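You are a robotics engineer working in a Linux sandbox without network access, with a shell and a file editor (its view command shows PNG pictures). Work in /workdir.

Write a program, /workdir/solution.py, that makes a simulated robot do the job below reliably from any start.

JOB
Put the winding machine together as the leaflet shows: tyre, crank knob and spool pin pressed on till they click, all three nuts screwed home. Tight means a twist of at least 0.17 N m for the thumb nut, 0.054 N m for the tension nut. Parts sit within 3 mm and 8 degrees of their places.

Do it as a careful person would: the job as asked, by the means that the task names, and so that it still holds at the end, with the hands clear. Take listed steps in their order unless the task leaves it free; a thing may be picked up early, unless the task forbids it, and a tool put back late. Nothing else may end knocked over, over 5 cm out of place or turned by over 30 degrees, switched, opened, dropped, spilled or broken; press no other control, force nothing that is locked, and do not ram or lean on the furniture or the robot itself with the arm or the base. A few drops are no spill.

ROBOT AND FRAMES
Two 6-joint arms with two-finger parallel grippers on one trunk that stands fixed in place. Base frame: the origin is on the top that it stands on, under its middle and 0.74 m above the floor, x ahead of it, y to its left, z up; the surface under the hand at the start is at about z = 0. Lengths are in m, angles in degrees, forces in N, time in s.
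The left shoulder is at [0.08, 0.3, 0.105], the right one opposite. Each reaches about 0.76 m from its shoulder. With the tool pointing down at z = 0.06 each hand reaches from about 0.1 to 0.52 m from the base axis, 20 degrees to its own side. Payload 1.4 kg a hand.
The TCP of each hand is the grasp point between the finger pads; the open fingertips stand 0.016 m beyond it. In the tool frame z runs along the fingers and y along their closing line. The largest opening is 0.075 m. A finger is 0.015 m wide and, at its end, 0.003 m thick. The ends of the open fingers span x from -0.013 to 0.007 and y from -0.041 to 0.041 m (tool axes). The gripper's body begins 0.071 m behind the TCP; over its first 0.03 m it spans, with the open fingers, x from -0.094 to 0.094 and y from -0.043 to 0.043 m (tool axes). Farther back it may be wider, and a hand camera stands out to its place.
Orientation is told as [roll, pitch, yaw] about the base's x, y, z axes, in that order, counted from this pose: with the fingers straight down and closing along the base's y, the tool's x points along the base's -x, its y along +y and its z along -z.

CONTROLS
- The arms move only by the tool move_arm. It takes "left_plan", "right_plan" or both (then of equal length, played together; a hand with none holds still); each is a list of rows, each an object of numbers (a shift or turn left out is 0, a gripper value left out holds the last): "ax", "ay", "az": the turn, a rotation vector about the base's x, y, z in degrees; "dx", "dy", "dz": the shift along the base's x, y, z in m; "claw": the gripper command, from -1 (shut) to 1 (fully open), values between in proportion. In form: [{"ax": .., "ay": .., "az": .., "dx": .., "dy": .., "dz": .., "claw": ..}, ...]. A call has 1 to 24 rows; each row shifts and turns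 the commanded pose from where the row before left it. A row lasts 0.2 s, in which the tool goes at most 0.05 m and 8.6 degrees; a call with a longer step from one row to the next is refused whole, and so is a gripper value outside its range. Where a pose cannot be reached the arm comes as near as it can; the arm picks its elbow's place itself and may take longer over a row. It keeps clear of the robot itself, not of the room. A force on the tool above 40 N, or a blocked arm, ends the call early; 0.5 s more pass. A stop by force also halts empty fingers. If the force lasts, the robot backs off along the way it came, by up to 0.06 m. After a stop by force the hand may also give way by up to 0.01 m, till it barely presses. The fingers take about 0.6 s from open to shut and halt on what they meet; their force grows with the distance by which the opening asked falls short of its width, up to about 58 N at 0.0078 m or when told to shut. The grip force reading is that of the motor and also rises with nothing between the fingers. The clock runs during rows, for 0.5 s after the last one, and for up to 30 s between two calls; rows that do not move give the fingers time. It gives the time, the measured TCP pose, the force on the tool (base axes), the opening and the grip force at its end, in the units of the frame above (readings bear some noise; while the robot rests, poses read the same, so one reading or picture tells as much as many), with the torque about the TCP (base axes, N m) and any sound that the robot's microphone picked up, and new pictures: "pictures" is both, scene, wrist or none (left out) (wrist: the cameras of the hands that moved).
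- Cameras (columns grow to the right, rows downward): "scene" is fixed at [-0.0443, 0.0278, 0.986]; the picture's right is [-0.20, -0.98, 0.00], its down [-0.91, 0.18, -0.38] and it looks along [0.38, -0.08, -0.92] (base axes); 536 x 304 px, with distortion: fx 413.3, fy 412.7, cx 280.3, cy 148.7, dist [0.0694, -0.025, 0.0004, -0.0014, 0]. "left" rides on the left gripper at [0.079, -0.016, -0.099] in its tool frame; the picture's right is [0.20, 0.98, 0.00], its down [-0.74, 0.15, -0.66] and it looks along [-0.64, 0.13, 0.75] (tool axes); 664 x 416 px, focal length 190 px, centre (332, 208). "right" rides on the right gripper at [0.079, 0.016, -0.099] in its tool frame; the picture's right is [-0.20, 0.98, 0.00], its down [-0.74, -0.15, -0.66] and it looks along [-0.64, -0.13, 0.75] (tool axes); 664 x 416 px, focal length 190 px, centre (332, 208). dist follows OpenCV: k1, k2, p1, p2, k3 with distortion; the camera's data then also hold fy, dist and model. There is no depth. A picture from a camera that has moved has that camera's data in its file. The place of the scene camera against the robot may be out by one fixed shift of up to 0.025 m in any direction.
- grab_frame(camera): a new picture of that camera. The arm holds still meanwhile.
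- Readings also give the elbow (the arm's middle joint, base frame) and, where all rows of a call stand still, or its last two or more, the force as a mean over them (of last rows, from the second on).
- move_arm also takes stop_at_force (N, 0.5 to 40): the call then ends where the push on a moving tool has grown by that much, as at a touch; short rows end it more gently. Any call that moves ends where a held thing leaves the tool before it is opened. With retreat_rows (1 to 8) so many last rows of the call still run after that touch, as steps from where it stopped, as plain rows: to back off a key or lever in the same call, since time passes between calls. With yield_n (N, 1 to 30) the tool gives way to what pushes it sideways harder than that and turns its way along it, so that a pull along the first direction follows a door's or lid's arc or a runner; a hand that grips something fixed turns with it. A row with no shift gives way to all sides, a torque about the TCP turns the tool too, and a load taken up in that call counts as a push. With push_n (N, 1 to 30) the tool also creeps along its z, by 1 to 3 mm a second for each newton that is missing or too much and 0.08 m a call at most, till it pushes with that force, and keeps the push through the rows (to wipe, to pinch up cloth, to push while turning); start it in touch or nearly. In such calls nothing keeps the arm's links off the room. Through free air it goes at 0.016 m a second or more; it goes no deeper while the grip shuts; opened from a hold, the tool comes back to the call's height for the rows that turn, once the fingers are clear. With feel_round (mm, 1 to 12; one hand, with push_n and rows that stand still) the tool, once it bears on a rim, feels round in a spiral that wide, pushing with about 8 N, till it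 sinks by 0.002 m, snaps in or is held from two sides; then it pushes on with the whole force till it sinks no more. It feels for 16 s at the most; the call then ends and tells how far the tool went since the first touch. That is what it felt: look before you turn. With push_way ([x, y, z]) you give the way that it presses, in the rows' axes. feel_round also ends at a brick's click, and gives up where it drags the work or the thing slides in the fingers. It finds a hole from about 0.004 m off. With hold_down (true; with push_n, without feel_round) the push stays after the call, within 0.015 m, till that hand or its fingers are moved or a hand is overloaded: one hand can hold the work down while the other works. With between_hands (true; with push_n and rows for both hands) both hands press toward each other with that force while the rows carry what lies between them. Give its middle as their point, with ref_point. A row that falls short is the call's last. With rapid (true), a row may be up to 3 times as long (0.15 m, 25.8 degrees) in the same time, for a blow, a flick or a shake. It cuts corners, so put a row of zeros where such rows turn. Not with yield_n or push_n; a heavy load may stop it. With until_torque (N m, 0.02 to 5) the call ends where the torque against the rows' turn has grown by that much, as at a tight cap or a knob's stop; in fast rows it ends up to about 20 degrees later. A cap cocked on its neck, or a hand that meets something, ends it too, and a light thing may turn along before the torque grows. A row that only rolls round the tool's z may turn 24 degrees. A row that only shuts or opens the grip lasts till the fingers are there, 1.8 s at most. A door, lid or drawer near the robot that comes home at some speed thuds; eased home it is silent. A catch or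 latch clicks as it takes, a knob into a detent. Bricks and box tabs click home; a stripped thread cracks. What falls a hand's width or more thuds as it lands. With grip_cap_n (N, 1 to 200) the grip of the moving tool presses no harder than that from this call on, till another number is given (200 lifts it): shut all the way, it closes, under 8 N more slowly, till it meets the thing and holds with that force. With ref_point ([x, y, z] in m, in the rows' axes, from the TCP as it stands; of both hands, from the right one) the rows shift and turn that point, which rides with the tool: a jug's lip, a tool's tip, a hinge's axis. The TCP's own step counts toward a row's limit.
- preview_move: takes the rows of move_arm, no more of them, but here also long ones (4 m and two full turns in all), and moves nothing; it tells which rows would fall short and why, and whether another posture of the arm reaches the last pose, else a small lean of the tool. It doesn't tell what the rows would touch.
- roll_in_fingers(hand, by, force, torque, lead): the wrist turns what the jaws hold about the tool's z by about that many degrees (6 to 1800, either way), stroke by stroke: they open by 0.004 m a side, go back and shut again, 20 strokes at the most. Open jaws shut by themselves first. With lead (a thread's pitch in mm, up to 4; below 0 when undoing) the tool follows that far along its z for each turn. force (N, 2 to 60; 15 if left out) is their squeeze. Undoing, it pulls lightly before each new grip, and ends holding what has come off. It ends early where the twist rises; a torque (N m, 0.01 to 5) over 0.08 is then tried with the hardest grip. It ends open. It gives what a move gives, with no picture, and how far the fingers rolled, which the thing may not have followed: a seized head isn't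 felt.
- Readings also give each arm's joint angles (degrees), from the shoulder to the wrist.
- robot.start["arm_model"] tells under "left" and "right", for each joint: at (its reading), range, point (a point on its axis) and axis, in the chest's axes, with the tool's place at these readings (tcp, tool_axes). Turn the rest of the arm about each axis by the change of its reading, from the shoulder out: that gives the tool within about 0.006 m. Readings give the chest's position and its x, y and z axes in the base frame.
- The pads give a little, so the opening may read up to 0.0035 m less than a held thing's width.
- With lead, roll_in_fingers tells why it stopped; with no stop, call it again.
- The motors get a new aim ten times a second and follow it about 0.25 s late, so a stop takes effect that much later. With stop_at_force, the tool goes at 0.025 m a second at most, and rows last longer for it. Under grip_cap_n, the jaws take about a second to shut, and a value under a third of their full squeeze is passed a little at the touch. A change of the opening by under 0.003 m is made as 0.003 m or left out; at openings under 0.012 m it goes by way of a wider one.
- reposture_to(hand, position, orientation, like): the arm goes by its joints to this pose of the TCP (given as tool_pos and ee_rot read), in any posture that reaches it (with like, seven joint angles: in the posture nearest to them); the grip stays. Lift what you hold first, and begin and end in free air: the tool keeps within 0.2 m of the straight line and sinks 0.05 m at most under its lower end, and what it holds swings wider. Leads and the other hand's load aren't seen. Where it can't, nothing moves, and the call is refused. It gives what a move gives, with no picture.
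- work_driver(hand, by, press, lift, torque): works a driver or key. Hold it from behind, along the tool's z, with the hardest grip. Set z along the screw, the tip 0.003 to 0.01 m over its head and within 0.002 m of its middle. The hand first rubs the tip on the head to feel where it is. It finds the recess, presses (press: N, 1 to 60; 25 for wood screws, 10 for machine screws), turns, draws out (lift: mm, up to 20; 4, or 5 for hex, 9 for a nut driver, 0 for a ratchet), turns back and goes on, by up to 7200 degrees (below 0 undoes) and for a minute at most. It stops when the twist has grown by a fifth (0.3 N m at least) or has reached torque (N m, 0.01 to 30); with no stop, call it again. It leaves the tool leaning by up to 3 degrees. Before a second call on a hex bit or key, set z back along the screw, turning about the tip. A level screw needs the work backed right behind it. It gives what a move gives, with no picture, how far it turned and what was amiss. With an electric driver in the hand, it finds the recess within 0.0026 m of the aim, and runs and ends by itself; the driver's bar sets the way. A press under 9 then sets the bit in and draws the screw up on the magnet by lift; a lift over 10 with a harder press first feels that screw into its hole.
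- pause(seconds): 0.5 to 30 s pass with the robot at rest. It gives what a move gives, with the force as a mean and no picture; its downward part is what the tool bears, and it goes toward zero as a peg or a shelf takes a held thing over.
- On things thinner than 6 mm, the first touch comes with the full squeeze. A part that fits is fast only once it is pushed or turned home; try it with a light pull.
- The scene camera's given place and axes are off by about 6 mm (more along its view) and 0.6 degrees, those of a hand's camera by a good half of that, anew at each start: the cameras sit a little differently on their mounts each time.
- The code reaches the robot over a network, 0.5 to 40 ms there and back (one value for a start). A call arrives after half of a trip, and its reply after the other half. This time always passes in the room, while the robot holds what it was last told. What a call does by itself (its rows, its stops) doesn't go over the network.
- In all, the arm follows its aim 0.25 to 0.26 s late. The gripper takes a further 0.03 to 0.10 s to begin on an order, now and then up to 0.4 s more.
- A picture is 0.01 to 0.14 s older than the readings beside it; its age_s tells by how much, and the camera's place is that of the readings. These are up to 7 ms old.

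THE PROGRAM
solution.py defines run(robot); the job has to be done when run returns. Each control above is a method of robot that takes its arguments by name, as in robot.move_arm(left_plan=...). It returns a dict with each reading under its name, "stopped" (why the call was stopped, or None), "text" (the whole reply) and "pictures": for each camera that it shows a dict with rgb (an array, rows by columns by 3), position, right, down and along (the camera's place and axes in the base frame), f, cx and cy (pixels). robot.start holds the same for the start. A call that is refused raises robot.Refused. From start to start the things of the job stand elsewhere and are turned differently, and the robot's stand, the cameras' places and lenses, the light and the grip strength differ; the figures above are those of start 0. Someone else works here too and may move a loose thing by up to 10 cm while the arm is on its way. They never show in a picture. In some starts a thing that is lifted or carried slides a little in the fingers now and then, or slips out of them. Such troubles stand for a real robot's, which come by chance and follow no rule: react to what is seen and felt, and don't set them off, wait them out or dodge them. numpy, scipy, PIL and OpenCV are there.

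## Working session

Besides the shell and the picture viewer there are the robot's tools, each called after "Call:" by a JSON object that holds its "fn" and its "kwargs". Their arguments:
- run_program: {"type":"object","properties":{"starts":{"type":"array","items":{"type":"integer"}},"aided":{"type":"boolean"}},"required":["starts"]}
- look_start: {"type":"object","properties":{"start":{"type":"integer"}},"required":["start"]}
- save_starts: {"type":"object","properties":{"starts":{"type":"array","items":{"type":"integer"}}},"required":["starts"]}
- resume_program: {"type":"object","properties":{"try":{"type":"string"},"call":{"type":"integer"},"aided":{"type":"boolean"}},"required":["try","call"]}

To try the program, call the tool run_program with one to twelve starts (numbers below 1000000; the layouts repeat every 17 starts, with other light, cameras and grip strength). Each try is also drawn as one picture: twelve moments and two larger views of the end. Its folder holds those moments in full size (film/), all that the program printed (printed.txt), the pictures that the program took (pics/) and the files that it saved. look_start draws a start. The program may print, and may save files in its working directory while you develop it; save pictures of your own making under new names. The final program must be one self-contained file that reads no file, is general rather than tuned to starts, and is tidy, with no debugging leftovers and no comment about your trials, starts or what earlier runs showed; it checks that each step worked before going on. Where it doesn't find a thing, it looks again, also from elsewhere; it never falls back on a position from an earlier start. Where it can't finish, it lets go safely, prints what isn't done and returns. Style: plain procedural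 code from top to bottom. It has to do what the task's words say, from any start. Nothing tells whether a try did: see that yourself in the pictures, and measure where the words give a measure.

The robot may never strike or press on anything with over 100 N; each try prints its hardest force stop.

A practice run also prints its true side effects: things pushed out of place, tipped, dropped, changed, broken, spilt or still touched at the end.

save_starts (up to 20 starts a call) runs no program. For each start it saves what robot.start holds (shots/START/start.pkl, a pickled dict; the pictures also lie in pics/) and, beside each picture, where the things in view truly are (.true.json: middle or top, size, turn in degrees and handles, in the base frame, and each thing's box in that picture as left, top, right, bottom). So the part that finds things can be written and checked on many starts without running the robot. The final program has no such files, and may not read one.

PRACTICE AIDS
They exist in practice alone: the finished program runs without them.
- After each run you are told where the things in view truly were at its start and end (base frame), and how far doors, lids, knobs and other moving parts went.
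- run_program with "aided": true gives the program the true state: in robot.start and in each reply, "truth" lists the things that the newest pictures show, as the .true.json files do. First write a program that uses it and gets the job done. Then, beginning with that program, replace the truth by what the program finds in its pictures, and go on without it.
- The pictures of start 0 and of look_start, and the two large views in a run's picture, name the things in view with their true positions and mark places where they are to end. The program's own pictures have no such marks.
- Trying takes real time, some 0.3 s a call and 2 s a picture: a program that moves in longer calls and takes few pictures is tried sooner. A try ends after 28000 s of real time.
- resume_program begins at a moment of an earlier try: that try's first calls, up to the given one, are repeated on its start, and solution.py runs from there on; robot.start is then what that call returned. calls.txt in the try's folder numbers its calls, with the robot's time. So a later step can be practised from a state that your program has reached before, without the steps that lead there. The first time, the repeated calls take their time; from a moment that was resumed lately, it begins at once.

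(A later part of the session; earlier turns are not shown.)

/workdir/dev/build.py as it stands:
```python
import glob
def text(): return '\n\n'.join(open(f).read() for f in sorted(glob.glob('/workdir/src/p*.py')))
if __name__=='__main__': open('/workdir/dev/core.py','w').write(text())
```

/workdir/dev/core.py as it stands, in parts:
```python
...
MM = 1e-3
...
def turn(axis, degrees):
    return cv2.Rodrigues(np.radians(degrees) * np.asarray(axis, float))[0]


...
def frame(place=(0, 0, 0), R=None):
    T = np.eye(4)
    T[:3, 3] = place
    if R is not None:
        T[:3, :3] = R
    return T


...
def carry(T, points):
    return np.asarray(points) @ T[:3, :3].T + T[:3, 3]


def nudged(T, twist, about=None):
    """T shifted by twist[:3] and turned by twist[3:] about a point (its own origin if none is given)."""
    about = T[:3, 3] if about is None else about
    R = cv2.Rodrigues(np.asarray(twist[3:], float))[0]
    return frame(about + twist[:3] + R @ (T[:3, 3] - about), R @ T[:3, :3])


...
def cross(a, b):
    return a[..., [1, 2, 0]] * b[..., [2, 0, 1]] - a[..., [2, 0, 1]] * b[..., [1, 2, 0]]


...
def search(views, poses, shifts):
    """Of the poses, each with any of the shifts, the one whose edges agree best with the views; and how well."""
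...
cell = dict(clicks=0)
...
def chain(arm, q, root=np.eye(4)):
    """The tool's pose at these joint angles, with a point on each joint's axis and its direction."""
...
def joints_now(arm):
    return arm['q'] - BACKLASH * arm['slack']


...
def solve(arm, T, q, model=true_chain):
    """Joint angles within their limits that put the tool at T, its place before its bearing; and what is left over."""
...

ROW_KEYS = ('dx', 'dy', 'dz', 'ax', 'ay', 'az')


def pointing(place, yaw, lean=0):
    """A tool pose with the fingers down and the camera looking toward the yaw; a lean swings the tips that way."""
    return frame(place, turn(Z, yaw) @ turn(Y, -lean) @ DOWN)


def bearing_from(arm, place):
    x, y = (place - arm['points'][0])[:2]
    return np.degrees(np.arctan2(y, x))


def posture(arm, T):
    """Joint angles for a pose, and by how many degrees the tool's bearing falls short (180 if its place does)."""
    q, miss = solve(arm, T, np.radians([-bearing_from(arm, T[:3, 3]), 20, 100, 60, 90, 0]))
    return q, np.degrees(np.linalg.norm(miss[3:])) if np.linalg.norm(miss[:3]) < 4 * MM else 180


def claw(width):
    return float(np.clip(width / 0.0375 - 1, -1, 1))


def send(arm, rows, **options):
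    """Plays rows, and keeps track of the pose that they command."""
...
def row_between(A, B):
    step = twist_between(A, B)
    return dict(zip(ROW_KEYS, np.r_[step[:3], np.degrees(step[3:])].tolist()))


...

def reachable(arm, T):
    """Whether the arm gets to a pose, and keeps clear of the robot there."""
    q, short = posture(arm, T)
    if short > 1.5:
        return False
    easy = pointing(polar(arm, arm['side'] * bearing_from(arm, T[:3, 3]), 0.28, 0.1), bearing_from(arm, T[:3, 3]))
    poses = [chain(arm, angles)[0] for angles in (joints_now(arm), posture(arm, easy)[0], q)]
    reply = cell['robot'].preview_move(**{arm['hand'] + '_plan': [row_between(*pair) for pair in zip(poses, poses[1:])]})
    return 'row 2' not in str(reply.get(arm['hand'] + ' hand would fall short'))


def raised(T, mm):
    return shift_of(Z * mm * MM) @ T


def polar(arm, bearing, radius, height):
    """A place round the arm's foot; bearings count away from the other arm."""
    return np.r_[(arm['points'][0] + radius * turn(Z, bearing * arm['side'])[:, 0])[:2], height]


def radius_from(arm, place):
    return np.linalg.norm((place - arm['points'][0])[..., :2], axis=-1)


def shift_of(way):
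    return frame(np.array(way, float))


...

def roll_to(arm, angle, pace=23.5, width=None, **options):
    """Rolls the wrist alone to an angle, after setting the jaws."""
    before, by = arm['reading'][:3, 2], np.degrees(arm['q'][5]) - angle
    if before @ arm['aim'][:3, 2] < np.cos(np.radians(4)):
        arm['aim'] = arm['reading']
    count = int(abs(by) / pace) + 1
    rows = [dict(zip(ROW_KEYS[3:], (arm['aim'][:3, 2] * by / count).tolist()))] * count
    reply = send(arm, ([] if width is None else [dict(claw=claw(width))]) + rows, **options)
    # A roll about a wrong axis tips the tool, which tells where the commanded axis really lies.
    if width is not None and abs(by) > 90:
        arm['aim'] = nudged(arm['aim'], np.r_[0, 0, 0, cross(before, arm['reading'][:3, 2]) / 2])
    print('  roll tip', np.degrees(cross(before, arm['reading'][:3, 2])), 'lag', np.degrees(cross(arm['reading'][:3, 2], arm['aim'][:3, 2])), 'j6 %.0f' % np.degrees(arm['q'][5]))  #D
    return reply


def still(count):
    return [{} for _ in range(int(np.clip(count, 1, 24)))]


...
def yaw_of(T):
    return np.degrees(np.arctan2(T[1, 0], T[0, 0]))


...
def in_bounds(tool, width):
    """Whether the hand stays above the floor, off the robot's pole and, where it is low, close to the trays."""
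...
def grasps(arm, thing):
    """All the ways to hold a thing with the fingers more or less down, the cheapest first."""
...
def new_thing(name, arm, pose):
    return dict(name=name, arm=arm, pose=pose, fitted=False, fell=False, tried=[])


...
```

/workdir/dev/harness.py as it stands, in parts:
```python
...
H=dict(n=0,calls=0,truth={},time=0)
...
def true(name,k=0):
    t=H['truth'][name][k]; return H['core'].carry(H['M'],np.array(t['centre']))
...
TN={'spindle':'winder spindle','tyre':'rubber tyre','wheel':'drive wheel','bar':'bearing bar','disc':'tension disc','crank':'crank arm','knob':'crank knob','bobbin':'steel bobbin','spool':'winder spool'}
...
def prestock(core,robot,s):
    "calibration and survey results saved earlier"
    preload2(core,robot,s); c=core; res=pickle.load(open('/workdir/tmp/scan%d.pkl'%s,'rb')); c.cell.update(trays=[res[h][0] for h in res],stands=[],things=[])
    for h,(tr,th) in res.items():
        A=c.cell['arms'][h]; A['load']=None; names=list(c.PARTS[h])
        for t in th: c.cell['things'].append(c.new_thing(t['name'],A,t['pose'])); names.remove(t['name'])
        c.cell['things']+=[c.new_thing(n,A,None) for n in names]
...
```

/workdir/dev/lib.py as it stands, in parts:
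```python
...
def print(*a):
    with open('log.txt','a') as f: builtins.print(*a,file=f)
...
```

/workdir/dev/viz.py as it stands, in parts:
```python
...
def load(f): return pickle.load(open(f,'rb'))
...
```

```bash
cd /workdir; cat runs/017_start5/solution.py | head -40; python - <<'E'
import pickle,numpy as np
p=pickle.load(open('/workdir/runs/017_start5/probe.pkl','rb'))
print(type(p),len(p)); print(p[:5] if isinstance(p,list) else list(p)[:5])
E
grep -n "shot" runs/023_start1/log.txt | sed -n 59,66p | tr '\n' ' '; sed -n 305,312p runs/023_start1/log.txt | cut -c1-200
```

```text
import sys; sys.path.insert(0,'/workdir/dev')
from exp import *
import re
def run(robot):
    s,L,R=setup(robot); rb=cell['robot']; data=[]
    travel(L,pointing(polar(L,-20,0.25,0.12),-20)); here=chain(L,joints_now(L))[0]
    def probe(T):
        mid=up(60)@T
        rep=rb.r.preview_move(left_plan=[row_between(here,mid),row_between(mid,T)]); t=rep.get('left hand would fall short','')
        return t
    if s==0:
      for x,y,yaws in((0.3,0.3,(-90,0,90)),(0.25,0.1,(-130,-40,50)),(0.15,0.1,(-150,-65,20))):
        for yaw in yaws:
            out=[]
            for lean in(-60,-50,-40,-20,0,30,40,50):
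                T=pointing((x,y,-0.01),yaw,lean); t=probe(T); m=re.search(r'short by ([\d.]+)',t)
                out.append('%d:%s%s%s'%(lean,t[:8].replace('row ','').strip(' (r'),'B' if 'body' in t else 'J' if 'joint' in t else '',m.group(1) if m else 'ok'))
            log('Q',x,y,yaw,' '.join(out))
    else:
        rng=np.random.default_rng(s)
        for k in range(1200):
            b=rng.uniform(-110,90); r=rng.uniform(0.06,0.2) if s==5 else rng.uniform(0.1,0.42)
            p=polar(L,b,r,rng.uniform(0.015,0.1)); T=pointing(p,b+rng.uniform(-115,115),rng.uniform(-55,40)*rng.choice([0,1,1]))
            if s==5: T=T@frame(R=turn(X,rng.uniform(-25,25)*rng.choice([0,1])))
            q,miss=solve(L,T,np.radians([-b,20,100,60,90,0]),chain)
            if abs(miss).max()>1e-3: continue
            rep=rb.r.preview_move(left_plan=[row_between(here,T)]); data.append((T,q,rep.get('left hand would fall short','')))
        pickle.dump((data,L),open('probe.pkl','wb'))
<class 'tuple'> 2
[[(array([[-0.9995416 , -0.03027513,  0.        ,  0.16894136],
       [-0.03027513,  0.9995416 ,  0.        ,  0.43443418],
       [ 0.        ,  0.        , -1.        ,  0.05880267],
       [ 0.        ,  0.        ,  0.        ,  1.        ]]), array([-0.72651408, -0.22756341,  2.29133368,  1.07780586,  1.57083559,
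       -0.69619588]), ''), (array([[-0.40832942,  0.91283464,  0.        ,  0.047312  ],
       [ 0.91283464,  0.40832942,  0.        ,  0.23428949],
       [ 0.        ,  0.        , -1.        ,  0.09992997],
       [ 0.        ,  0.        ,  0.        ,  1.        ]]), array([ 1.52047568, -0.67350361,  2.36966499,  1.44541433,  1.5708352 ,
        0.370341  ]), "row 1 (row 1: the arm would meet the robot's body; short by 0.09 m and 17.0 degrees; no clear posture reaches the last pose from here)"), (array([[-0.3708026 , -0.92673085,  0.06062483,  0.12230078],
       [-0.91458753,  0.37572589,  0.14953161,  0.46684647],
       [-0.16135387,  0.        , -0.98689661,  0.0483544 ],
       [ 0.        ,  0.        ,  0.        ,  1.        ]]), array([-1.21148682, -0.31261034,  2.37843455,  0.91374257,  1.56666053,
       -0.02549312]), "row 1 (row 1: the arm would meet the robot's body; short by 0.097 m and 27.0 degrees; another posture of the arm reaches the last pose)"), (array([[-0.85752624,  0.25034497,  0.44941756,  0.16318489],
       [ 0.22173826,  0.9681567 , -0.11620993,  0.1485817 ],
       [-0.4641992 ,  0.        , -0.88573083,  0.02045823],
       [ 0.        ,  0.        ,  0.        ,  1.        ]]), array([ 1.13370965, -0.50101921,  2.62715159,  0.69342571,  1.93694462,
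        0.82063116]), ''), (array([[-0.63395836,  0.76923207, -0.07986751,  0.08700677],
       [ 0.76319934,  0.6389695 ,  0.09614958,  0.35636631],
       [ 0.12499424,  0.        , -0.99215747,  0.07513712],
       [ 0.        ,  0.        ,  0.        ,  1.        ]]), array([-0.10090234, -0.84181066,  2.5430705 ,  1.510528  ,  1.67472865,
       -0.974848  ]), "row 1 (row 1: the arm would meet the robot's body; short by 0.087 m and 12.0 degrees; no clear posture reaches the last pose from here)"), (array([[ 0.57256461,  0.81175141, -0.11501921,  0.18221318],
       [ 0.79585212, -0.58400313, -0.15987415,  0.17763788],
       [-0.19694965,  0.        , -0.9804136 ,  0.04189843],
       [ 0.        ,  0.        ,  0.        ,  1.        ]]), array([ 0.84445431, -0.35608916,  2.42721163,  1.02648733,  1.37746458,
       -1.34569444]), ''), (array([[-0.47719216,  0.8769033 , -0.05769103,  0.10773273],
       [ 0.87056427,  0.48066684,  0.10524849,  0.20663528],
       [ 0.12002291,  0.        , -0.99277112,  0.08298976],
       [ 0.        ,  0.        ,  0.        ,  1.        ]]), array([ 1.08674064, -0.35728457,  2.31166635,  1.30748905,  1.56875289,
        0.01727232]), ''), (array([[-0.7393799 , -0.66054682,  0.13036591,  0.15359731],
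       [-0.65051264,  0.75078486,  0.11469702,  0.30191281],
       [-0.1736395 ,  0.        , -0.98480928,  0.07802084],
       [ 0.        ,  0.        ,  0.        ,  1.        ]]), array([-0.11067916, -0.73383047,  2.4588835 ,  1.27308321,  1.67059572,
        0.60373529]), "row 1 (row 1: the arm would meet the robot's body; short by 0.01 m and 3.0 degrees; no clear posture reaches the last pose from here; it does with the tool turned by [-20.0, 23.0, 0.0] degrees about the base axes)"), (array([[-0.65174117, -0.73156478, -0.200116  ,  0.1312457 ],
       [-0.75844146,  0.6286456 ,  0.17196295,  0.3233079 ],
       [ 0.        ,  0.26385161, -0.96456328,  0.07383889],
       [ 0.        ,  0.        ,  0.        ,  1.        ]]), array([-0.20884913, -0.480208  ,  2.41785964,  1.36841885,  1.78212272,
        0.66959384]), "row 1 (row 1: the arm would meet the robot's body; short by 0.018 m and 6.0 degrees; no clear posture reaches the last pose from here)"), (array([[-0.95558189, -0.26800988,  0.12261305,  0.20576455],
       [-0.29472573,  0.86896175, -0.39754525,  0.20914055],
       [ 0.        , -0.41602426, -0.90935351,  0.04734041],
       [ 0.        ,  0.        ,  0.        ,  1.        ]]), array([ 0.06948216, -0.40813221,  2.52408427,  0.86223587,  1.17229393,
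        0.4017469 ]), ''), (array([[-0.09902434, -0.99396098,  0.04728378,  0.202366  ],
       [-0.89695287,  0.10973411,  0.42829193,  0.39860853],
       [-0.43089411,  0.        , -0.9024025 ,  0.02799353],
       [ 0.        ,  0.        ,  0.        ,  1.        ]]), array([-0.44948493, -0.50195736,  2.58461447,  0.81076522,  1.94471021,
        0.96426908]), ''), (array([[ 0.78606846, -0.01905211,  0.61784577,  0.1026116 ],
       [ 0.13055928, -0.97185834, -0.19607561,  0.48435681],
       [ 0.60419422,  0.23479436, -0.76145975,  0.04282473],
       [ 0.        ,  0.        ,  0.        ,  1.        ]]), array([-1.99216889,  0.19251293,  2.28955578,  1.17519813,  1.06607102,
        1.07699166]), "row 1 (row 1: the arm would meet the robot's body; short by 0.184 m and 85.0 degrees; another posture of the arm reaches the last pose)"), (array([[-0.68653839, -0.71095871, -0.15232452,  0.12148548],
       [-0.72709356,  0.67130349,  0.1438283 ,  0.26584571],
       [ 0.        ,  0.20949783, -0.97780911,  0.08793331],
       [ 0.        ,  0.        ,  0.        ,  1.        ]]), array([ 0.21826776, -0.55423406,  2.38950477,  1.48820794,  1.67847589,
        1.04221395]), "row 1 (row 1: the arm would meet the robot's body; short by 0.039 m and 13.0 degrees; no clear posture reaches the last pose from here)"), (array([[-0.26915131, -0.95192387, -0.14628233,  0.1946198 ],
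       [-0.83637784,  0.3063347 , -0.454567  ,  0.27215666],
       [ 0.47752453,  0.        , -0.87861842,  0.02403227],
       [ 0.        ,  0.        ,  0.        ,  1.        ]]), array([-0.46035061, -0.02080536,  2.47169625,  1.0529737 ,  1.22153111,
        0.73453162]), ''), (array([[-0.98167753,  0.1905498 ,  0.        ,  0.03092167],
       [ 0.1905498 ,  0.98167753,  0.        ,  0.21756143],
       [ 0.        ,  0.        , -1.        ,  0.04404239],
       [ 0.        ,  0.        ,  0.        ,  1.        ]]), array([ 1.41636758, -0.75075265,  2.61591521,  1.27641288,  1.57083575,
        1.22468385]), "row 1 (row 1: the arm would meet the robot's body; short by 0.089 m and 2.0 degrees; no clear posture reaches the last pose from here)"), (array([[ 0.01566627, -0.97748195,  0.21043672,  0.2254047 ],
       [-0.95568406, -0.07651723, -0.28427643,  0.37147223],
       [ 0.29397712, -0.19665747, -0.93536265,  0.04367029],
       [ 0.        ,  0.        ,  0.        ,  1.        ]]), array([-0.89237216, -0.13232956,  2.38026302,  0.98878912,  1.22153564,
        0.70930367]), ''), (array([[ 0.34440161,  0.83470718,  0.42971091,  0.21445504],
       [ 0.52202215, -0.55069405,  0.6513286 ,  0.27341927],
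       [ 0.78030789,  0.        , -0.62539555,  0.07427165],
       [ 0.        ,  0.        ,  0.        ,  1.        ]]), array([ 1.16443939,  0.00771235,  2.51122587,  1.22327926,  2.28132423,
       -0.76072656]), ''), (array([[-0.60499029,  0.72102515,  0.33780095,  0.08356931],
       [ 0.62953906,  0.69290889, -0.35150794,  0.23733721],
       [-0.48751135,  0.        , -0.87311665,  0.03346297],
       [ 0.        ,  0.        ,  0.        ,  1.        ]]), array([ 1.75548447, -1.24079785,  2.72910226,  1.33931652,  1.97862939,
        0.88482463]), "row 1 (row 1: the arm would meet the robot's body; short by 0.136 m and 22.0 degrees; no clear posture reaches the last pose from here)"), (array([[-0.24793894, -0.94370653, -0.2189618 ,  0.1987528 ],
       [-0.91060089,  0.30416252, -0.27980559,  0.23026125],
       [ 0.33065434,  0.13001211, -0.93475374,  0.08174829],
       [ 0.        ,  0.        ,  0.        ,  1.        ]]), array([-0.09089219, -0.21885859,  2.30452302,  1.31070087,  1.30908254,
        1.15683778]), ''), (array([[-5.43156896e-01, -8.39631149e-01,  3.46031049e-04,
         1.13198953e-01],
       [-8.04492709e-01,  5.20543748e-01,  2.86051897e-01,
         3.75315328e-01],
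       [-2.40358207e-01,  1.55092681e-01, -9.58214064e-01,
         8.90361655e-02],
       [ 0.00000000e+00,  0.00000000e+00,  0.00000000e+00,
         1.00000000e+00]]), array([-0.6879355 , -0.7691674 ,  2.43286611,  1.29027808,  1.79344243,
        0.28763296]), "row 1 (row 1: the arm would meet the robot's body; short by 0.014 m and 4.0 degrees; no clear posture reaches the last pose from here; it does with the tool turned by [-13.0, 8.0, 2.0] degrees about the base axes)"), (array([[-0.9972527 ,  0.06767377,  0.03012163,  0.12579954],
       [ 0.07407464,  0.91107907,  0.40552173,  0.28694338],
       [ 0.        ,  0.40663889, -0.91358897,  0.01865437],
       [ 0.        ,  0.        ,  0.        ,  1.        ]]), array([ 0.67386955, -0.3704916 ,  2.62700142,  1.13119424,  1.91316031,
        0.6425267 ]), "row 1 (row 1: the arm would meet the robot's body; short by 0.037 m and 5.0 degrees; no clear posture reaches the last pose from here; it does with the tool turned by [1.0, 14.0, 6.0] degrees about the base axes)"), (array([[-0.58288071, -0.81046053, -0.05834218,  0.18865204],
       [-0.80758512,  0.58574972, -0.06858241,  0.30299198],
       [ 0.08975725,  0.00714092, -0.99593807,  0.06582976],
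       [ 0.        ,  0.        ,  0.        ,  1.        ]]), array([-0.29631865, -0.34686947,  2.36538661,  1.19904672,  1.52225958,
        0.64716624]), ''), (array([[-0.60612212, -0.7770463 ,  0.16974991,  0.15229426],
       [-0.7953716 ,  0.59215711, -0.12935988,  0.32127806],
       [ 0.        , -0.21342214, -0.97696008,  0.06197214],
       [ 0.        ,  0.        ,  0.        ,  1.        ]]), array([-0.70969386, -0.62837123,  2.51949349,  1.20496281,  1.36055152,
        0.21476192]), "row 1 (row 1: the arm would meet the robot's body; short by 0.011 m and 4.0 degrees; no clear posture reaches the last pose from here; it does with the tool turned by [-12.0, 9.0, -3.0] degrees about the base axes)"), (array([[-0.5699633 , -0.44146077, -0.69300378,  0.0757082 ],
       [-0.28042114,  0.89728055, -0.34095688,  0.39982537],
       [ 0.7723379 ,  0.        , -0.63521191,  0.05269689],
       [ 0.        ,  0.        ,  0.        ,  1.        ]]), array([-0.82540201,  0.34430794,  2.26273221,  1.38281663,  1.85252649,
       -0.24026111]), "row 1 (row 1: the arm would meet the robot's body; short by 0.067 m and 14.0 degrees; no clear posture reaches the last pose from here)"), (array([[-0.65695575, -0.08037883, -0.74963216,  0.09860423],
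       [-0.05297675,  0.99676439, -0.06045015,  0.37328237],
       [ 0.75206556,  0.        , -0.65908831,  0.07361792],
       [ 0.        ,  0.        ,  0.        ,  1.        ]]), array([-0.4200217 ,  0.19990275,  2.31500534,  1.44862034,  1.82402626,
       -0.22869377]), "row 1 (row 1: the arm would meet the robot's body; short by 0.047 m and 10.0 degrees; no clear posture reaches the last pose from here)"), (array([[-0.47610413,  0.84972066,  0.22649427,  0.19492021],
       [ 0.87938891,  0.46004164,  0.12262476,  0.27691337],
       [ 0.        ,  0.25755871, -0.96626265,  0.05351896],
       [ 0.        ,  0.        ,  0.        ,  1.        ]]), array([ 0.60665398, -0.5278109 ,  2.51968641,  1.03005159,  1.80278247,
       -0.48183482]), "row 1 (row 1: the arm would meet the robot's body; short by 0.013 m and 4.0 degrees; no clear posture reaches the last pose from here; it does with the tool turned by [-7.0, 13.0, 0.0] degrees about the base axes)"), (array([[-0.69065957,  0.15326035, -0.70675358,  0.13644726],
       [ 0.04791699,  0.98483638,  0.1667371 ,  0.35656473],
       [ 0.72159083,  0.08129307, -0.68753044,  0.03144036],
       [ 0.        ,  0.        ,  0.        ,  1.        ]]), array([-0.1192599 ,  0.34343353,  2.30287121,  1.27655887,  1.82315277,
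       -0.134346  ]), ''), (array([[ 0.74379449,  0.66437274, -0.0733391 ,  0.07569859],
       [ 0.61395208, -0.6356923 ,  0.46792964,  0.24198992],
       [ 0.26425859, -0.39307017, -0.88071745,  0.02013634],
       [ 0.        ,  0.        ,  0.        ,  1.        ]]), array([ 1.60046078, -0.10367587,  2.53789184,  1.19361672,  1.48354763,
       -0.81540511]), "row 1 (row 1: the arm would meet the robot's body; short by 0.083 m and 39.0 degrees; no clear posture reaches the last pose from here)"), (array([[ 0.67901304, -0.31916481,  0.66111657,  0.09503629],
       [-0.18130525, -0.94555912, -0.2702709 ,  0.38703549],
       [ 0.71138576,  0.06365356, -0.69991322,  0.06698135],
       [ 0.        ,  0.        ,  0.        ,  1.        ]]), array([-2.21325515,  0.03610571,  2.46742602,  1.35695773,  1.19464772,
        0.48670962]), "row 1 (row 1: the arm would meet the robot's body; short by 0.144 m and 94.0 degrees; no clear posture reaches the last pose from here)"), (array([[-0.66976425, -0.7132795 ,  0.20651442,  0.13260592],
       [-0.7425738 ,  0.64334226, -0.18626562,  0.37597735],
       [ 0.        , -0.27810625, -0.96055032,  0.06818644],
       [ 0.        ,  0.        ,  0.        ,  1.        ]]), array([-1.11960439, -0.41708046,  2.40613448,  1.23310614,  1.3004849 ,
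       -0.29363065]), "row 1 (row 1: the arm would meet the robot's body; short by 0.066 m and 18.0 degrees; no clear posture reaches the last pose from here; it does with the tool turned by [-29.0, -2.0, -6.0] degrees about the base axes)"), (array([[-0.64948526,  0.673165  ,  0.35357853,  0.17120774],
< truncated lines 155-4830 >
....97224464e+03, -7.25134350e+05,  2.49443872e+05,
         6.86996056e+04, -7.21085996e+03, -8.63272408e+04],
       [ 1.76923792e+06,  6.81167371e+05, -4.42986992e+05,
        -7.21085996e+03,  1.60427896e+05, -1.59990509e+05],
       [-3.76935367e+06,  1.22054544e+06, -6.75195127e+05,
        -8.63272408e+04, -1.59990509e+05,  5.99030930e+05]])), (array([ 0.91565314,  0.06028575,  1.85182854,  0.8235655 ,  1.61633007,
       -0.00917605]), 0, array([[ 6.85426439e-01,  3.29693468e-01,  6.49224779e-01,
        -9.12754915e-02],
       [ 7.28141865e-01, -3.10172420e-01, -6.11230313e-01,
         1.21880088e-01],
       [-1.47020687e-04,  8.91681158e-01, -4.52663993e-01,
         1.61335395e-01],
       [ 0.00000000e+00,  0.00000000e+00,  0.00000000e+00,
         1.00000000e+00]]), array([[ 1.59557972e+08,  3.63546412e+07,  1.35667328e+07,
        -5.45963266e+05,  2.08572727e+06, -6.13562827e+05],
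       [ 3.63546412e+07,  1.69639443e+08, -7.11833023e+07,
        -3.56194500e+06, -2.88547189e+05, -1.94839810e+06],
       [ 1.35667328e+07, -7.11833023e+07,  6.36850715e+07,
         5.68345499e+05, -2.19112301e+05,  8.34510455e+05],
       [-5.45963266e+05, -3.56194500e+06,  5.68345499e+05,
         2.34923449e+05, -1.00530164e+04,  2.71622323e+04],
       [ 2.08572727e+06, -2.88547189e+05, -2.19112301e+05,
        -1.00530164e+04,  3.35833321e+05,  1.81201111e+05],
       [-6.13562827e+05, -1.94839810e+06,  8.34510455e+05,
         2.71622323e+04,  1.81201111e+05,  7.11558102e+05]])), (array([ 0.94418531,  0.47164581,  1.35842007,  1.03604248,  1.70951642,
       -0.32975687]), 0, array([[ 0.86364206,  0.14954225,  0.48141407, -0.01097359],
       [ 0.46821137, -0.59186508, -0.65610505,  0.07502261],
       [ 0.18681675,  0.79204346, -0.58117696,  0.16982597],
       [ 0.        ,  0.        ,  0.        ,  1.        ]]), array([[ 3.97134790e+08, -1.20238993e+08, -3.64602939e+07,
         5.11774521e+06,  1.32009644e+06,  1.08895849e+07],
       [-1.20238993e+08,  2.86203947e+08, -5.92904967e+07,
        -3.81344450e+06, -4.49077084e+06, -7.23575054e+05],
       [-3.64602939e+07, -5.92904967e+07,  8.72293703e+07,
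        -1.23858059e+06,  2.07564351e+06, -6.26974363e+05],
       [ 5.11774521e+06, -3.81344450e+06, -1.23858059e+06,
         2.98142304e+05,  3.69211678e+04,  1.38422231e+05],
       [ 1.32009644e+06, -4.49077084e+06,  2.07564351e+06,
         3.69211678e+04,  6.42334644e+05,  4.06391671e+05],
       [ 1.08895849e+07, -7.23575054e+05, -6.26974363e+05,
         1.38422231e+05,  4.06391671e+05,  1.44983814e+06]])), (array([0.82870547, 0.31227219, 1.48518583, 1.19251855, 1.65048127,
       0.56555914]), 0, array([[ 0.09994319,  0.63853112,  0.76307888, -0.08978607],
       [ 0.9949391 , -0.05614108, -0.08333288,  0.05312167],
       [-0.01037056,  0.76754556, -0.64091049,  0.19660134],
       [ 0.        ,  0.        ,  0.        ,  1.        ]]), array([[ 1.35994417e+08,  4.22294193e+07,  1.95749505e+07,
        -9.68964022e+05,  2.91868774e+06,  4.69468989e+04],
       [ 4.22294193e+07,  1.65159355e+08, -3.26870971e+07,
        -1.43965592e+06,  1.49640986e+05, -1.36399665e+06],
       [ 1.95749505e+07, -3.26870971e+07,  3.37044929e+07,
        -5.12898030e+05,  2.03249943e+04,  8.19323036e+05],
       [-9.68964022e+05, -1.43965592e+06, -5.12898030e+05,
         1.22545856e+05, -5.51781761e+04, -3.39689164e+04],
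       [ 2.91868774e+06,  1.49640986e+05,  2.03249943e+04,
        -5.51781761e+04,  2.63821726e+05,  1.06618517e+05],
       [ 4.69468989e+04, -1.36399665e+06,  8.19323036e+05,
        -3.39689164e+04,  1.06618517e+05,  5.67627423e+05]])), (array([0.84685439, 0.3143195 , 1.42125699, 1.39280784, 1.61956844,
       1.61825003]), 0, array([[-8.03273135e-01,  4.19645361e-01,  4.22670134e-01,
        -6.86026921e-02],
       [ 5.95610828e-01,  5.65824574e-01,  5.70166899e-01,
        -5.18415574e-02],
       [ 1.10745301e-04,  7.09746661e-01, -7.04457001e-01,
         2.21464526e-01],
       [ 0.00000000e+00,  0.00000000e+00,  0.00000000e+00,
         1.00000000e+00]]), array([[ 8.61212512e+07, -9.17797667e+06,  1.40585625e+07,
         1.37329884e+05,  1.21972474e+06, -7.75072065e+05],
       [-9.17797667e+06,  1.65575998e+08,  1.80211261e+07,
        -1.95008049e+06,  2.28812840e+05,  2.74883740e+06],
       [ 1.40585625e+07,  1.80211261e+07,  2.05650318e+07,
         1.34919804e+05, -3.75603382e+05, -3.66142724e+05],
       [ 1.37329884e+05, -1.95008049e+06,  1.34919804e+05,
         9.36825054e+04,  1.17963627e+04, -1.09852349e+05],
       [ 1.21972474e+06,  2.28812840e+05, -3.75603382e+05,
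         1.17963627e+04,  1.56087663e+05, -7.94070459e+04],
       [-7.75072065e+05,  2.74883740e+06, -3.66142724e+05,
        -1.09852349e+05, -7.94070459e+04,  6.12481771e+05]])), (array([ 0.84943207, -0.2195128 ,  2.01945416,  0.9827114 ,  1.53175236,
        1.16200576]), 0, array([[-0.41353867,  0.54222728,  0.73142009, -0.16604548],
       [ 0.85323793,  0.51115299,  0.10347785,  0.05810983],
       [-0.31775905,  0.66686745, -0.67403041,  0.21777481],
       [ 0.        ,  0.        ,  0.        ,  1.        ]]), array([[ 7.94246355e+07,  3.36637011e+07,  2.42071849e+07,
        -7.00351570e+05,  2.18782481e+06, -1.34684958e+06],
       [ 3.36637011e+07,  1.35898082e+08, -2.05391758e+07,
        -1.33878280e+06,  4.13693277e+05, -3.62538790e+06],
       [ 2.42071849e+07, -2.05391758e+07,  2.76605221e+07,
        -3.11380679e+05,  4.56382885e+05,  2.86658293e+05],
       [-7.00351570e+05, -1.33878280e+06, -3.11380679e+05,
         9.99228393e+04, -2.30631255e+04,  3.69709206e+04],
       [ 2.18782481e+06,  4.13693277e+05,  4.56382885e+05,
        -2.30631255e+04,  2.13323322e+05,  3.03868069e+04],
       [-1.34684958e+06, -3.62538790e+06,  2.86658293e+05,
         3.69709206e+04,  3.03868069e+04,  4.78962468e+05]])), (array([ 0.7388768 , -0.00390444,  1.71765449,  1.14957928,  1.42944889,
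        0.43508633]), 0, array([[ 0.17409147,  0.67774744,  0.71438825, -0.12274741],
       [ 0.95570907,  0.05853583, -0.28843322,  0.11738212],
       [-0.23730219,  0.73296109, -0.63753879,  0.23485607],
       [ 0.        ,  0.        ,  0.        ,  1.        ]]), array([[ 8.55942577e+07,  2.93711482e+07,  1.38561389e+07,
        -6.01115569e+05,  1.29543850e+06, -2.41144079e+05],
       [ 2.93711482e+07,  1.05131422e+08, -3.13248548e+07,
        -1.30336097e+06, -1.25340100e+05, -1.60294082e+06],
       [ 1.38561389e+07, -3.13248548e+07,  2.67065900e+07,
        -1.21884991e+05,  1.74340261e+05,  7.26455669e+05],
       [-6.01115569e+05, -1.30336097e+06, -1.21884991e+05,
         9.13964964e+04, -2.17741751e+04, -5.12028013e+03],
       [ 1.29543850e+06, -1.25340100e+05,  1.74340261e+05,
        -2.17741751e+04,  1.71838652e+05,  1.06848410e+05],
       [-2.41144079e+05, -1.60294082e+06,  7.26455669e+05,
        -5.12028013e+03,  1.06848410e+05,  4.98418523e+05]])), (array([0.50281538, 0.13281007, 1.90841492, 0.94102097, 1.06290889,
       0.19746562]), 0, array([[ 0.14530332,  0.82706373,  0.54300326, -0.07801962],
       [ 0.86545061,  0.15971496, -0.47485405,  0.1516181 ],
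       [-0.4794603 ,  0.53894037, -0.6925757 ,  0.17514552],
       [ 0.        ,  0.        ,  0.        ,  1.        ]]), array([[ 1.60112301e+08,  2.18587241e+07,  2.99501980e+06,
        -4.21722671e+05,  1.30837972e+06, -4.95943621e+05],
       [ 2.18587241e+07,  9.49384926e+07, -5.40966125e+07,
        -2.25199674e+06, -6.82802030e+05, -1.19485498e+06],
       [ 2.99501980e+06, -5.40966125e+07,  5.59492131e+07,
         5.98582758e+05,  1.88061665e+05,  1.10452470e+06],
       [-4.21722671e+05, -2.25199674e+06,  5.98582758e+05,
         1.99770027e+05, -1.90259268e+04,  1.44451975e+04],
       [ 1.30837972e+06, -6.82802030e+05,  1.88061665e+05,
        -1.90259268e+04,  2.91359254e+05,  1.94159594e+05],
       [-4.95943621e+05, -1.19485498e+06,  1.10452470e+06,
         1.44451975e+04,  1.94159594e+05,  5.37579040e+05]])), (array([ 1.04836221,  0.66227538,  1.01735177,  1.42110236,  1.53582268,
       -1.2814985 ]), 0, array([[ 0.82302853, -0.42415057, -0.37778345,  0.06703528],
       [-0.56799502, -0.6117904 , -0.55053989,  0.02045357],
       [ 0.00238752,  0.66768915, -0.74443636,  0.19880847],
       [ 0.        ,  0.        ,  0.        ,  1.        ]]), array([[ 1.29127373e+08,  1.38804751e+07, -1.99226661e+07,
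        -8.44703234e+05,  8.31601657e+05,  3.04490622e+06],
       [ 1.38804751e+07,  2.15115285e+08,  1.31363600e+07,
        -2.53347067e+06,  1.16882439e+06, -4.91124352e+06],
       [-1.99226661e+07,  1.31363600e+07,  2.75289344e+07,
         2.89383415e+05,  8.63401207e+05, -3.24121154e+05],
       [-8.44703234e+05, -2.53347067e+06,  2.89383415e+05,
         1.13654913e+05,  1.09784717e+03,  1.17449850e+05],
       [ 8.31601657e+05,  1.16882439e+06,  8.63401207e+05,
         1.09784717e+03,  1.59984175e+05,  9.82024500e+04],
       [ 3.04490622e+06, -4.91124352e+06, -3.24121154e+05,
         1.17449850e+05,  9.82024500e+04,  7.93963380e+05]])), (array([ 0.87831601,  0.70226958,  1.0336036 ,  1.49790811,  1.49897982,
       -0.18411566]), 0, array([[ 0.78191055,  0.53649128,  0.31747912, -0.02434588],
       [ 0.62158339, -0.63221192, -0.46253883,  0.07227348],
       [-0.04743396,  0.55900374, -0.82780724,  0.19463729],
       [ 0.        ,  0.        ,  0.        ,  1.        ]]), array([[ 2.00865160e+08, -2.51649029e+07, -2.18008261e+07,
         6.25466481e+05, -3.49422606e+05,  1.61816941e+06],
       [-2.51649029e+07,  1.81231453e+08, -3.13756799e+07,
        -1.32172443e+06, -1.20108642e+06, -2.32343347e+06],
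       [-2.18008261e+07, -3.13756799e+07,  4.04927392e+07,
        -2.12976920e+05,  5.86675962e+05,  5.75619937e+05],
       [ 6.25466481e+05, -1.32172443e+06, -2.12976920e+05,
         1.26376955e+05,  2.78579768e+04,  4.99891562e+04],
       [-3.49422606e+05, -1.20108642e+06,  5.86675962e+05,
         2.78579768e+04,  2.69530606e+05,  2.20413789e+05],
       [ 1.61816941e+06, -2.32343347e+06,  5.75619937e+05,
         4.99891562e+04,  2.20413789e+05,  9.61996652e+05]])), (array([ 0.9387624 , -0.26122447,  1.92566779,  1.18055036,  1.55920298,
       -0.56219532]), 0, array([[ 0.96600643,  0.04987344,  0.2536616 , -0.09695964],
       [ 0.23523032, -0.57656984, -0.78245378,  0.22997986],
       [ 0.10722997,  0.81552428, -0.56870193,  0.22847609],
       [ 0.        ,  0.        ,  0.        ,  1.        ]]), array([[ 4.41480347e+07,  6.51647995e+06,  5.38178629e+06,
        -5.30021655e+03,  4.04403434e+05, -4.91266279e+05],
       [ 6.51647995e+06,  3.65531527e+07, -2.87651392e+07,
        -1.13445173e+06, -1.26644798e+05, -2.88389084e+05],
       [ 5.38178629e+06, -2.87651392e+07,  3.09993363e+07,
         7.02977342e+05, -6.17628219e+04,  1.31945014e+05],
       [-5.30021655e+03, -1.13445173e+06,  7.02977342e+05,
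         1.12632897e+05, -5.53597955e+03,  4.99386313e+03],
       [ 4.04403434e+05, -1.26644798e+05, -6.17628219e+04,
        -5.53597955e+03,  1.33821510e+05,  9.26163585e+04],
       [-4.91266279e+05, -2.88389084e+05,  1.31945014e+05,
         4.99386313e+03,  9.26163585e+04,  1.70579934e+05]])), (array([0.82517473, 0.17347802, 1.59195445, 1.24982104, 1.53519196,
       0.96166701]), 0, array([[-0.28648842,  0.68368591,  0.67119145, -0.12106155],
       [ 0.9538084 ,  0.26963321,  0.13246688,  0.02984962],
       [-0.09040976,  0.67813827, -0.72935215,  0.22744788],
       [ 0.        ,  0.        ,  0.        ,  1.        ]]), array([[ 8.52897820e+07,  2.38459927e+07,  1.68866647e+07,
        -3.61535550e+05,  1.39961221e+06, -1.39585909e+06],
       [ 2.38459927e+07,  1.29930112e+08, -7.71150752e+06,
        -1.23500298e+06,  5.63284218e+05, -2.78243287e+06],
       [ 1.68866647e+07, -7.71150752e+06,  1.67388512e+07,
         7.76642788e+03, -8.04295191e+04, -2.01748668e+05],
       [-3.61535550e+05, -1.23500298e+06,  7.76642788e+03,
         6.52147020e+04, -2.11040311e+04,  3.65627670e+04],
       [ 1.39961221e+06,  5.63284218e+05, -8.04295191e+04,
        -2.11040311e+04,  1.36358734e+05,  8.89353411e+03],
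       [-1.39585909e+06, -2.78243287e+06, -2.01748668e+05,
         3.65627670e+04,  8.89353411e+03,  4.53646347e+05]])), (array([0.82183018, 0.45272364, 1.32967324, 1.37367686, 1.59757008,
       0.77835863]), 0, array([[-0.11429702,  0.7408543 ,  0.66186939, -0.08652817],
       [ 0.99120445,  0.04030734,  0.12605183,  0.01760135],
       [ 0.06670784,  0.67045524, -0.73894509,  0.20304447],
       [ 0.        ,  0.        ,  0.        ,  1.        ]]), array([[ 1.26100148e+08,  2.47120932e+07,  1.39211047e+07,
        -7.52414961e+05,  3.14596859e+06, -1.40238207e+05],
       [ 2.47120932e+07,  1.71020484e+08, -7.43561494e+06,
        -1.29233312e+06,  7.93161790e+05, -1.73397959e+06],
       [ 1.39211047e+07, -7.43561494e+06,  2.11294696e+07,
        -3.88718834e+04, -2.37510230e+05, -4.07468285e+04],
       [-7.52414961e+05, -1.29233312e+06, -3.88718834e+04,
         8.12846385e+04, -4.38930810e+04, -1.29433635e+04],
       [ 3.14596859e+06,  7.93161790e+05, -2.37510230e+05,
        -4.38930810e+04,  2.34325172e+05,  2.04824446e+04],
       [-1.40238207e+05, -1.73397959e+06, -4.07468285e+04,
        -1.29433635e+04,  2.04824446e+04,  5.20261664e+05]]))], 'mount_terms': (array([[ 8.69943058e+06, -1.53894548e+06, -1.97467135e+06,
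        -2.70806605e+04,  4.68506237e+05, -4.34900356e+04],
       [-1.53894548e+06,  4.56587772e+06,  1.02344617e+06,
        -2.51310252e+05, -4.96070387e+04, -4.05957986e+05],
       [-1.97467135e+06,  1.02344617e+06,  7.45365588e+06,
         4.47849416e+04,  2.11386100e+05,  2.20604322e+04],
       [-2.70806605e+04, -2.51310252e+05,  4.47849416e+04,
         6.92377081e+04,  1.53532320e+03,  3.48164530e+03],
       [ 4.68506237e+05, -4.96070387e+04,  2.11386100e+05,
         1.53532320e+03,  6.39600877e+04, -2.73922426e+03],
       [-4.34900356e+04, -4.05957986e+05,  2.20604322e+04,
         3.48164530e+03, -2.73922426e+03,  6.52409329e+04]]), array([ 0.00054084,  0.000864  , -0.00068558,  0.0035082 , -0.00151274,
       -0.00146831])), 'force': array([-1.1,  2.1, -1.5])}]
192:  shot 58 l 197:  shot 59 l 199:  shot 60 l 202:  shot 61 l 204:  shot 62 l 206:  shot 63 l 208:  shot 64 l 210:  shot 65 l   #245 t309.8 l  n18 d[-199.6 -192.1  -35.2] c60 -> p[217.9 197.2  75.2] F[0 1 1] T[0.05, 0.04, -0.01] w60.0 g0  
  shot 109 l
  #247 t314.1 l  n19 d[-0.5  4.5 -1.9] -> p[217.5 201.7  72.8] F[0 2 0] T[-0.07, -0.03, -0.03] w60.0 g0  
  shot 110 l
LOOK spindle [(0.36, array([132.4, 260.5,  24.3]), 0), (0.35, array([132.4, 260.6,  24. ]), 0)] true [131. 259.  23.] t0
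  #249 t317.1 l  n8 d[-78.   58.9   0.3] c45 -> p[146.6 257.2  82.5] F[ 0 -3  1] T[0.0, 0.02, 0.05] w45.0 g0  left hand out of reach, approached as far as the arm can: row 6 (row 6: the arm would meet
  shot 111 l
PICK spindle merit 0.43 [-0.3 -1.   0.1] {'cost': 1.7, 'direct': 0.0, 'lean': -5.0, 'opening': 25.9, 'room': 4.5, 'rise': 1.4} yaw 15
```

```bash
cd /workdir; cat > tmp/g3.py <<'E'
import sys; sys.path.insert(0,'/workdir/dev')
from harness import *
import core; from core import *
from scipy.optimize import minimize
data,L=pickle.load(open('/workdir/runs/017_start5/probe.pkl','rb'))
D=[(T,q,'body' in t) for T,q,t in data if (t=='' or ('body' in t and 'another posture' not in t)) and T[1,3]>0.17 and abs(np.degrees(q[0]))<95]
print(len(D),sum(d[2] for d in D))
Ts=np.array([d[0] for d in D]); y=np.array([d[2] for d in D]); P=np.array([chain(L,d[1])[1] for d in D])
def seg(p,a,b):
    t=np.clip(np.sum((p-a)*(b-a),1)/np.sum((b-a)**2,1),0,1)[:,None]; return np.linalg.norm(p-a-t*(b-a),axis=1)
def gap(x):
    g=[]
    for c,r in (((x[0],x[1],x[2]),x[3]),((x[4],0,x[5]),x[6]),((0,x[7],x[8]),x[9]),((0,-x[7],x[8]),x[9])):
        p=Ts[:,:3,:3]@(np.array(c)*MM)+Ts[:,:3,3]
        g+=[seg(p,P[:,1],P[:,2])/MM-r, seg(p,P[:,0]*[1,1,0],P[:,0])/MM-r-x[10]]
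    return np.min(g,0)
f=lambda x: np.logaddexp(0,np.where(y,1,-1)*gap(x)/3).sum()
x0=np.array([79,-10,-105,65,0,-120,75,50,-80,55,0.]); print((np.sign(gap(x0))==np.where(y,-1,1)).mean())
r=minimize(lambda x:f(x)+0.002*np.sum((x-x0)**2),x0,method='Powell'); print(r.x,((gap(r.x)<0)==y).mean()); g=gap(r.x); print(np.sort(g[y])[-8:],np.sort(g[~y])[:8])
x=r.x
for p,yaw,lean in (((74.7,142.9,66.5),-90,0),((73.2,135,25.2),-75,0),((140.9,258.3,64.5),15,-5),((146.6,257.2,82.5),15,-5)):
    T=pointing(np.array(p)*MM,yaw,lean); q,_=solve(L,T,np.radians([30,20,100,60,90,0]),chain); Ts=T[None]; P=chain(L,q)[1][None]; print(p,gap(x))
E
python tmp/g3.py
```

```text
810 420
0.8419753086419753
[  75.8  -21.1 -114.1   70.2   -1.3 -120.    75.    45.1  -45.9   70.2   24.1] 0.9345679012345679
[13.5 14.6 15.4 17.4 19.6 21.1 24.1 24.9] [-10.8  -8.5  -7.6  -7.5  -7.4  -7.1  -6.9  -6.8]
(74.7, 142.9, 66.5) [7.9]
(73.2, 135, 25.2) [16.4]
(140.9, 258.3, 64.5) [-16.1]
(146.6, 257.2, 82.5) [-6.4]
```

```bash
cd /workdir; python - <<'E'
import re
p='src/p5_move.py'; s=open(p).read()
s=s.replace("np.radians([-bearing_from(arm, T[:3, 3]), 20, 100, 60, 90, 0])","np.radians([arm['axes'][0, 2] * bearing_from(arm, T[:3, 3]), 20, 100, 60, 90, 0])")
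old=s[s.index("def reachable"):s.index("def raised")]
new='''def elbow_room(arm, q):
    """How far (mm) the hand and its camera stay from the arm's own foot and upper arm."""
    tool, joints, _ = chain(arm, q)
    centres, gaps = carry(tool, HAND_BALLS[:, :3] * [1, arm['side'], 1] * MM), []
    for start, end, girth in ((joints[0] * [1, 1, 0], joints[0], 24), (joints[1], joints[2], 0)):
        along = np.clip((centres - start) @ (end - start) / np.sum((end - start) ** 2), 0, 1)
        gaps.append(np.linalg.norm(centres - start - np.outer(along, end - start), axis=1) / MM - HAND_BALLS[:, 3] - girth)
    return np.min(gaps)


def reachable(arm, T, rise=0):
    """Whether the arm gets to a pose and some way (mm) above it, and keeps clear of the robot there."""
    bearing = bearing_from(arm, T[:3, 3])
    (q, short), (above, more) = posture(arm, T), posture(arm, raised(T, rise))
    if short > 1.5 or more > 7:
        return False
    path = [joints_now(arm), posture(arm, pointing(polar(arm, arm['side'] * bearing, 0.28, 0.1), bearing))[0], above, q]
    if min(elbow_room(arm, q), elbow_room(arm, above)) < 45:
        path += [posture(arm, shift_of(-10 * MM * turn(Z, bearing)[:, 0]) @ raised(T, mm))[0] for mm in (0, rise)]
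    poses = [chain(arm, angles)[0] for angles in path]
    reply = cell['robot'].preview_move(**{arm['hand'] + '_plan': [row_between(*pair) for pair in zip(poses, poses[1:])]})
    return not re.search(r'[2-5]', str(reply.get(arm['hand'] + ' hand would fall short', '')).split('(')[0])


'''
s=s.replace(old,new)
s=s.replace("ROW_KEYS = ('dx', 'dy', 'dz', 'ax', 'ay', 'az')\n","""ROW_KEYS = ('dx', 'dy', 'dz', 'ax', 'ay', 'az')
# Balls round the left hand's camera, body and finger rails that the middle of the upper arm stays out of (tool frame, mm).
HAND_BALLS = np.array([(76, -21, -114, 72), (0, 0, -120, 75), (0, 45, -46, 68), (0, -45, -46, 68)])
""")
old=s[s.index("def roll_to"):s.index("def still")]
new='''def wrist_roll(arm):
    """How far (degrees) the last joint has rolled the tool about its own z, which is clockwise from behind."""
    return np.degrees(arm['q'][5]) * np.sign(arm['axes'][5] @ arm['tool'][:3, 2])


def roll_to(arm, angle, pace=23.5, width=None, **options):
    """Rolls the wrist alone to an angle, after setting the jaws."""
    before, by = arm['reading'][:3, 2], angle - wrist_roll(arm)
    if before @ arm['aim'][:3, 2] < np.cos(np.radians(4)):
        arm['aim'] = arm['reading']
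    count = int(abs(by) / pace) + 1
    rows = [dict(zip(ROW_KEYS[3:], (arm['aim'][:3, 2] * by / count).tolist()))] * count
    reply = send(arm, ([] if width is None else [dict(claw=claw(width))]) + rows, **options)
    # A roll about a wrong axis tips the tool, which tells where the commanded axis really lies.
    if width is not None and abs(by) > 90:
        arm['aim'] = nudged(arm['aim'], np.r_[0, 0, 0, cross(before, arm['reading'][:3, 2]) / 2])
    print('  roll tip', np.degrees(cross(before, arm['reading'][:3, 2])), 'lag', np.degrees(cross(arm['reading'][:3, 2], arm['aim'][:3, 2])), 'roll %.0f' % wrist_roll(arm))  #D
    return reply


'''
s=s.replace(old,new)
open(p,'w').write(s)
E
python dev/build.py; grep -h -o "would fall short.\{0,200\}" -r runs/016_start*/log.txt runs/017_start7/log.txt | head -3; python - <<'E'
import pickle
data,L=pickle.load(open('/workdir/runs/017_start5/probe.pkl','rb'))
E
grep -h "^Q" runs/017_start0/log.txt | head -2; cat > tmp/g4.py <<'E'
import sys; sys.path.insert(0,'/workdir/dev')
from harness import *
import core; from core import *
class Fake:
    def preview_move(s,**k): return {}
for s,name,pl in ((1,'spindle',(131,259,0)),(3,'spindle',None),(16,'spindle',None),(14,'tyre',(75,155,0))):
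    f=Fake(); f.start=pickle.load(open('/workdir/shots/%d/start.pkl'%s,'rb')); H['truth']={}; core.check=check; prestock(core,f,s); H['core']=core
    A=cell['arms']['left']; p=true(TN[name]); p[2]=0; print(s,name,p*1e3,radius_from(A,p))
    t=new_thing(name,A,frame(p)); W=[w for w in grasps(A,t)]; out=[]
    seen=set()
    for w in W:
        k=(w['lean'],round(yaw_of(w['pose'])))
        if k in seen: continue
        seen.add(k); q,sh=posture(A,w['tool'])
        if sh<1.5 and in_bounds(w['tool'],0.02): out.append((round(min(elbow_room(A,q),elbow_room(A,posture(A,raised(w['tool'],30))[0]))),w['lean'],round(wrist_roll(dict(A,q=q))),round(w['cost'],1)))
    print(sorted(out)[::-1][:14]); print('  direct',sorted([o for o in out if o[1]==0])[::-1][:8])
E
python tmp/g4.py
```

```text
would fall short: row 1, 2 (row 1: the arm would meet the robot's body; short by 0.042 m and 37.0 degrees; no clear posture reaches the last pose from here)
would fall short: row 1, 2 (row 1: the arm would meet the robot's body; short by 0.032 m and 30.0 degrees; no clear posture reaches the last pose from here)
would fall short: row 1, 2 (row 1: the arm would meet the robot's body; short by 0.041 m and 29.0 degrees; no clear posture reaches the last pose from here)
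Q 0.3 0.3 -90 -60:ok -50:ok -40:ok -20:ok 0:ok 30:ok 40:ok 50:1, 2J0.003
Q 0.3 0.3 0 -60:1, 2J0.069 -50:1, 2J0.056 -40:1J0.031 -20:ok 0:ok 30:ok 40:ok 50:ok
1 spindle [126.2 262.2   0. ] 0.07621604514304597
[(2, -45, -9, np.float64(2.2)), (1, -45, -5, np.float64(2.2)), (-1, -40, -10, np.float64(2.1)), (-2, -40, -6, np.float64(2.1)), (-3, -45, -2, np.float64(2.1)), (-4, -35, -11, np.float64(2.1)), (-5, -35, -7, np.float64(2.0)), (-7, -30, -13, np.float64(2.0)), (-7, -40, -2, np.float64(2.0)), (-8, -30, -8, np.float64(2.0)), (-8, -45, 1, np.float64(2.1)), (-10, -25, -9, np.float64(1.9)), (-11, -25, -14, np.float64(2.0)), (-11, -35, -3, np.float64(2.0))]
  direct [(-19, 0, -17, np.float64(0.1)), (-30, 0, -27, np.float64(0.1)), (-32, 0, 31, np.float64(0.2)), (-33, 0, -7, np.float64(0.0)), (-35, 0, -97, np.float64(0.4)), (-41, 0, -36, np.float64(0.2)), (-42, 0, 41, np.float64(0.2)), (-44, 0, 87, np.float64(0.4))]
3 spindle [149.4 263.1   0. ] 0.09659442672107185
[(22, -45, -13, np.float64(2.2)), (18, -40, -15, np.float64(2.1)), (18, -45, -9, np.float64(2.1)), (16, -40, -10, np.float64(2.1)), (15, -35, -16, np.float64(2.1)), (13, -35, -11, np.float64(2.0)), (12, -30, -17, np.float64(2.0)), (11, -45, -5, np.float64(2.1)), (10, -30, -12, np.float64(1.9)), (9, -40, -5, np.float64(2.0)), (8, -25, -19, np.float64(1.9)), (8, -45, -18, np.float64(2.2)), (7, -25, -12, np.float64(1.9)), (5, -35, -6, np.float64(2.0))]
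  direct [(-6, 0, -18, np.float64(0.1)), (-12, 0, -29, np.float64(0.1)), (-20, 0, -103, np.float64(0.4)), (-21, 0, 34, np.float64(0.2)), (-22, 0, -39, np.float64(0.2)), (-23, 0, 99, np.float64(0.4)), (-27, 0, -8, np.float64(0.0)), (-28, 0, -88, np.float64(0.4))]
16 spindle [166.9 238.9   0. ] 0.12308125582487564
[(35, -40, -14, np.float64(2.1)), (34, -45, -13, np.float64(2.2)), (31, -35, -16, np.float64(2.1)), (28, -30, -18, np.float64(2.0)), (27, -40, -9, np.float64(2.1)), (27, -45, -8, np.float64(2.2)), (26, -35, -10, np.float64(2.0)), (24, -25, -20, np.float64(2.0)), (24, -30, -11, np.float64(2.0)), (23, -45, -18, np.float64(2.3)), (21, -25, -12, np.float64(1.9)), (20, -20, -22, np.float64(1.9)), (20, -40, -20, np.float64(2.2)), (20, -45, -3, np.float64(2.1))]
  direct [(6, 0, -20, np.float64(0.1)), (3, 0, -31, np.float64(0.1)), (0, 0, -114, np.float64(0.4)), (-4, 0, 103, np.float64(0.4)), (-4, 0, 36, np.float64(0.2)), (-7, 0, -43, np.float64(0.2)), (-9, 0, 48, np.float64(0.2)), (-10, 0, -97, np.float64(0.4))]
14 tyre [ 73.9 153.2   0. ] 0.14754267678406538
[(58, -25, -21, np.float64(1.9)), (57, -20, -23, np.float64(1.9)), (54, -15, -25, np.float64(1.8)), (52, -10, -27, np.float64(1.8)), (51, -25, -29, np.float64(2.0)), (48, -5, -29, np.float64(1.7)), (48, -20, -32, np.float64(1.9)), (46, -25, -13, np.float64(1.9)), (44, -15, -35, np.float64(1.9)), (44, -20, -14, np.float64(1.8)), (43, 0, -32, np.float64(0.1)), (41, -10, -37, np.float64(1.8)), (40, -15, -16, np.float64(1.8)), (38, 5, -34, np.float64(1.7))]
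  direct [(43, 0, -32, np.float64(0.1)), (35, 0, -114, np.float64(0.4)), (33, 0, -44, np.float64(0.2)), (32, 0, 109, np.float64(0.4)), (28, 0, 51, np.float64(0.2)), (27, 0, -98, np.float64(0.4)), (26, 0, -56, np.float64(0.2)), (25, 0, 93, np.float64(0.4))]
```

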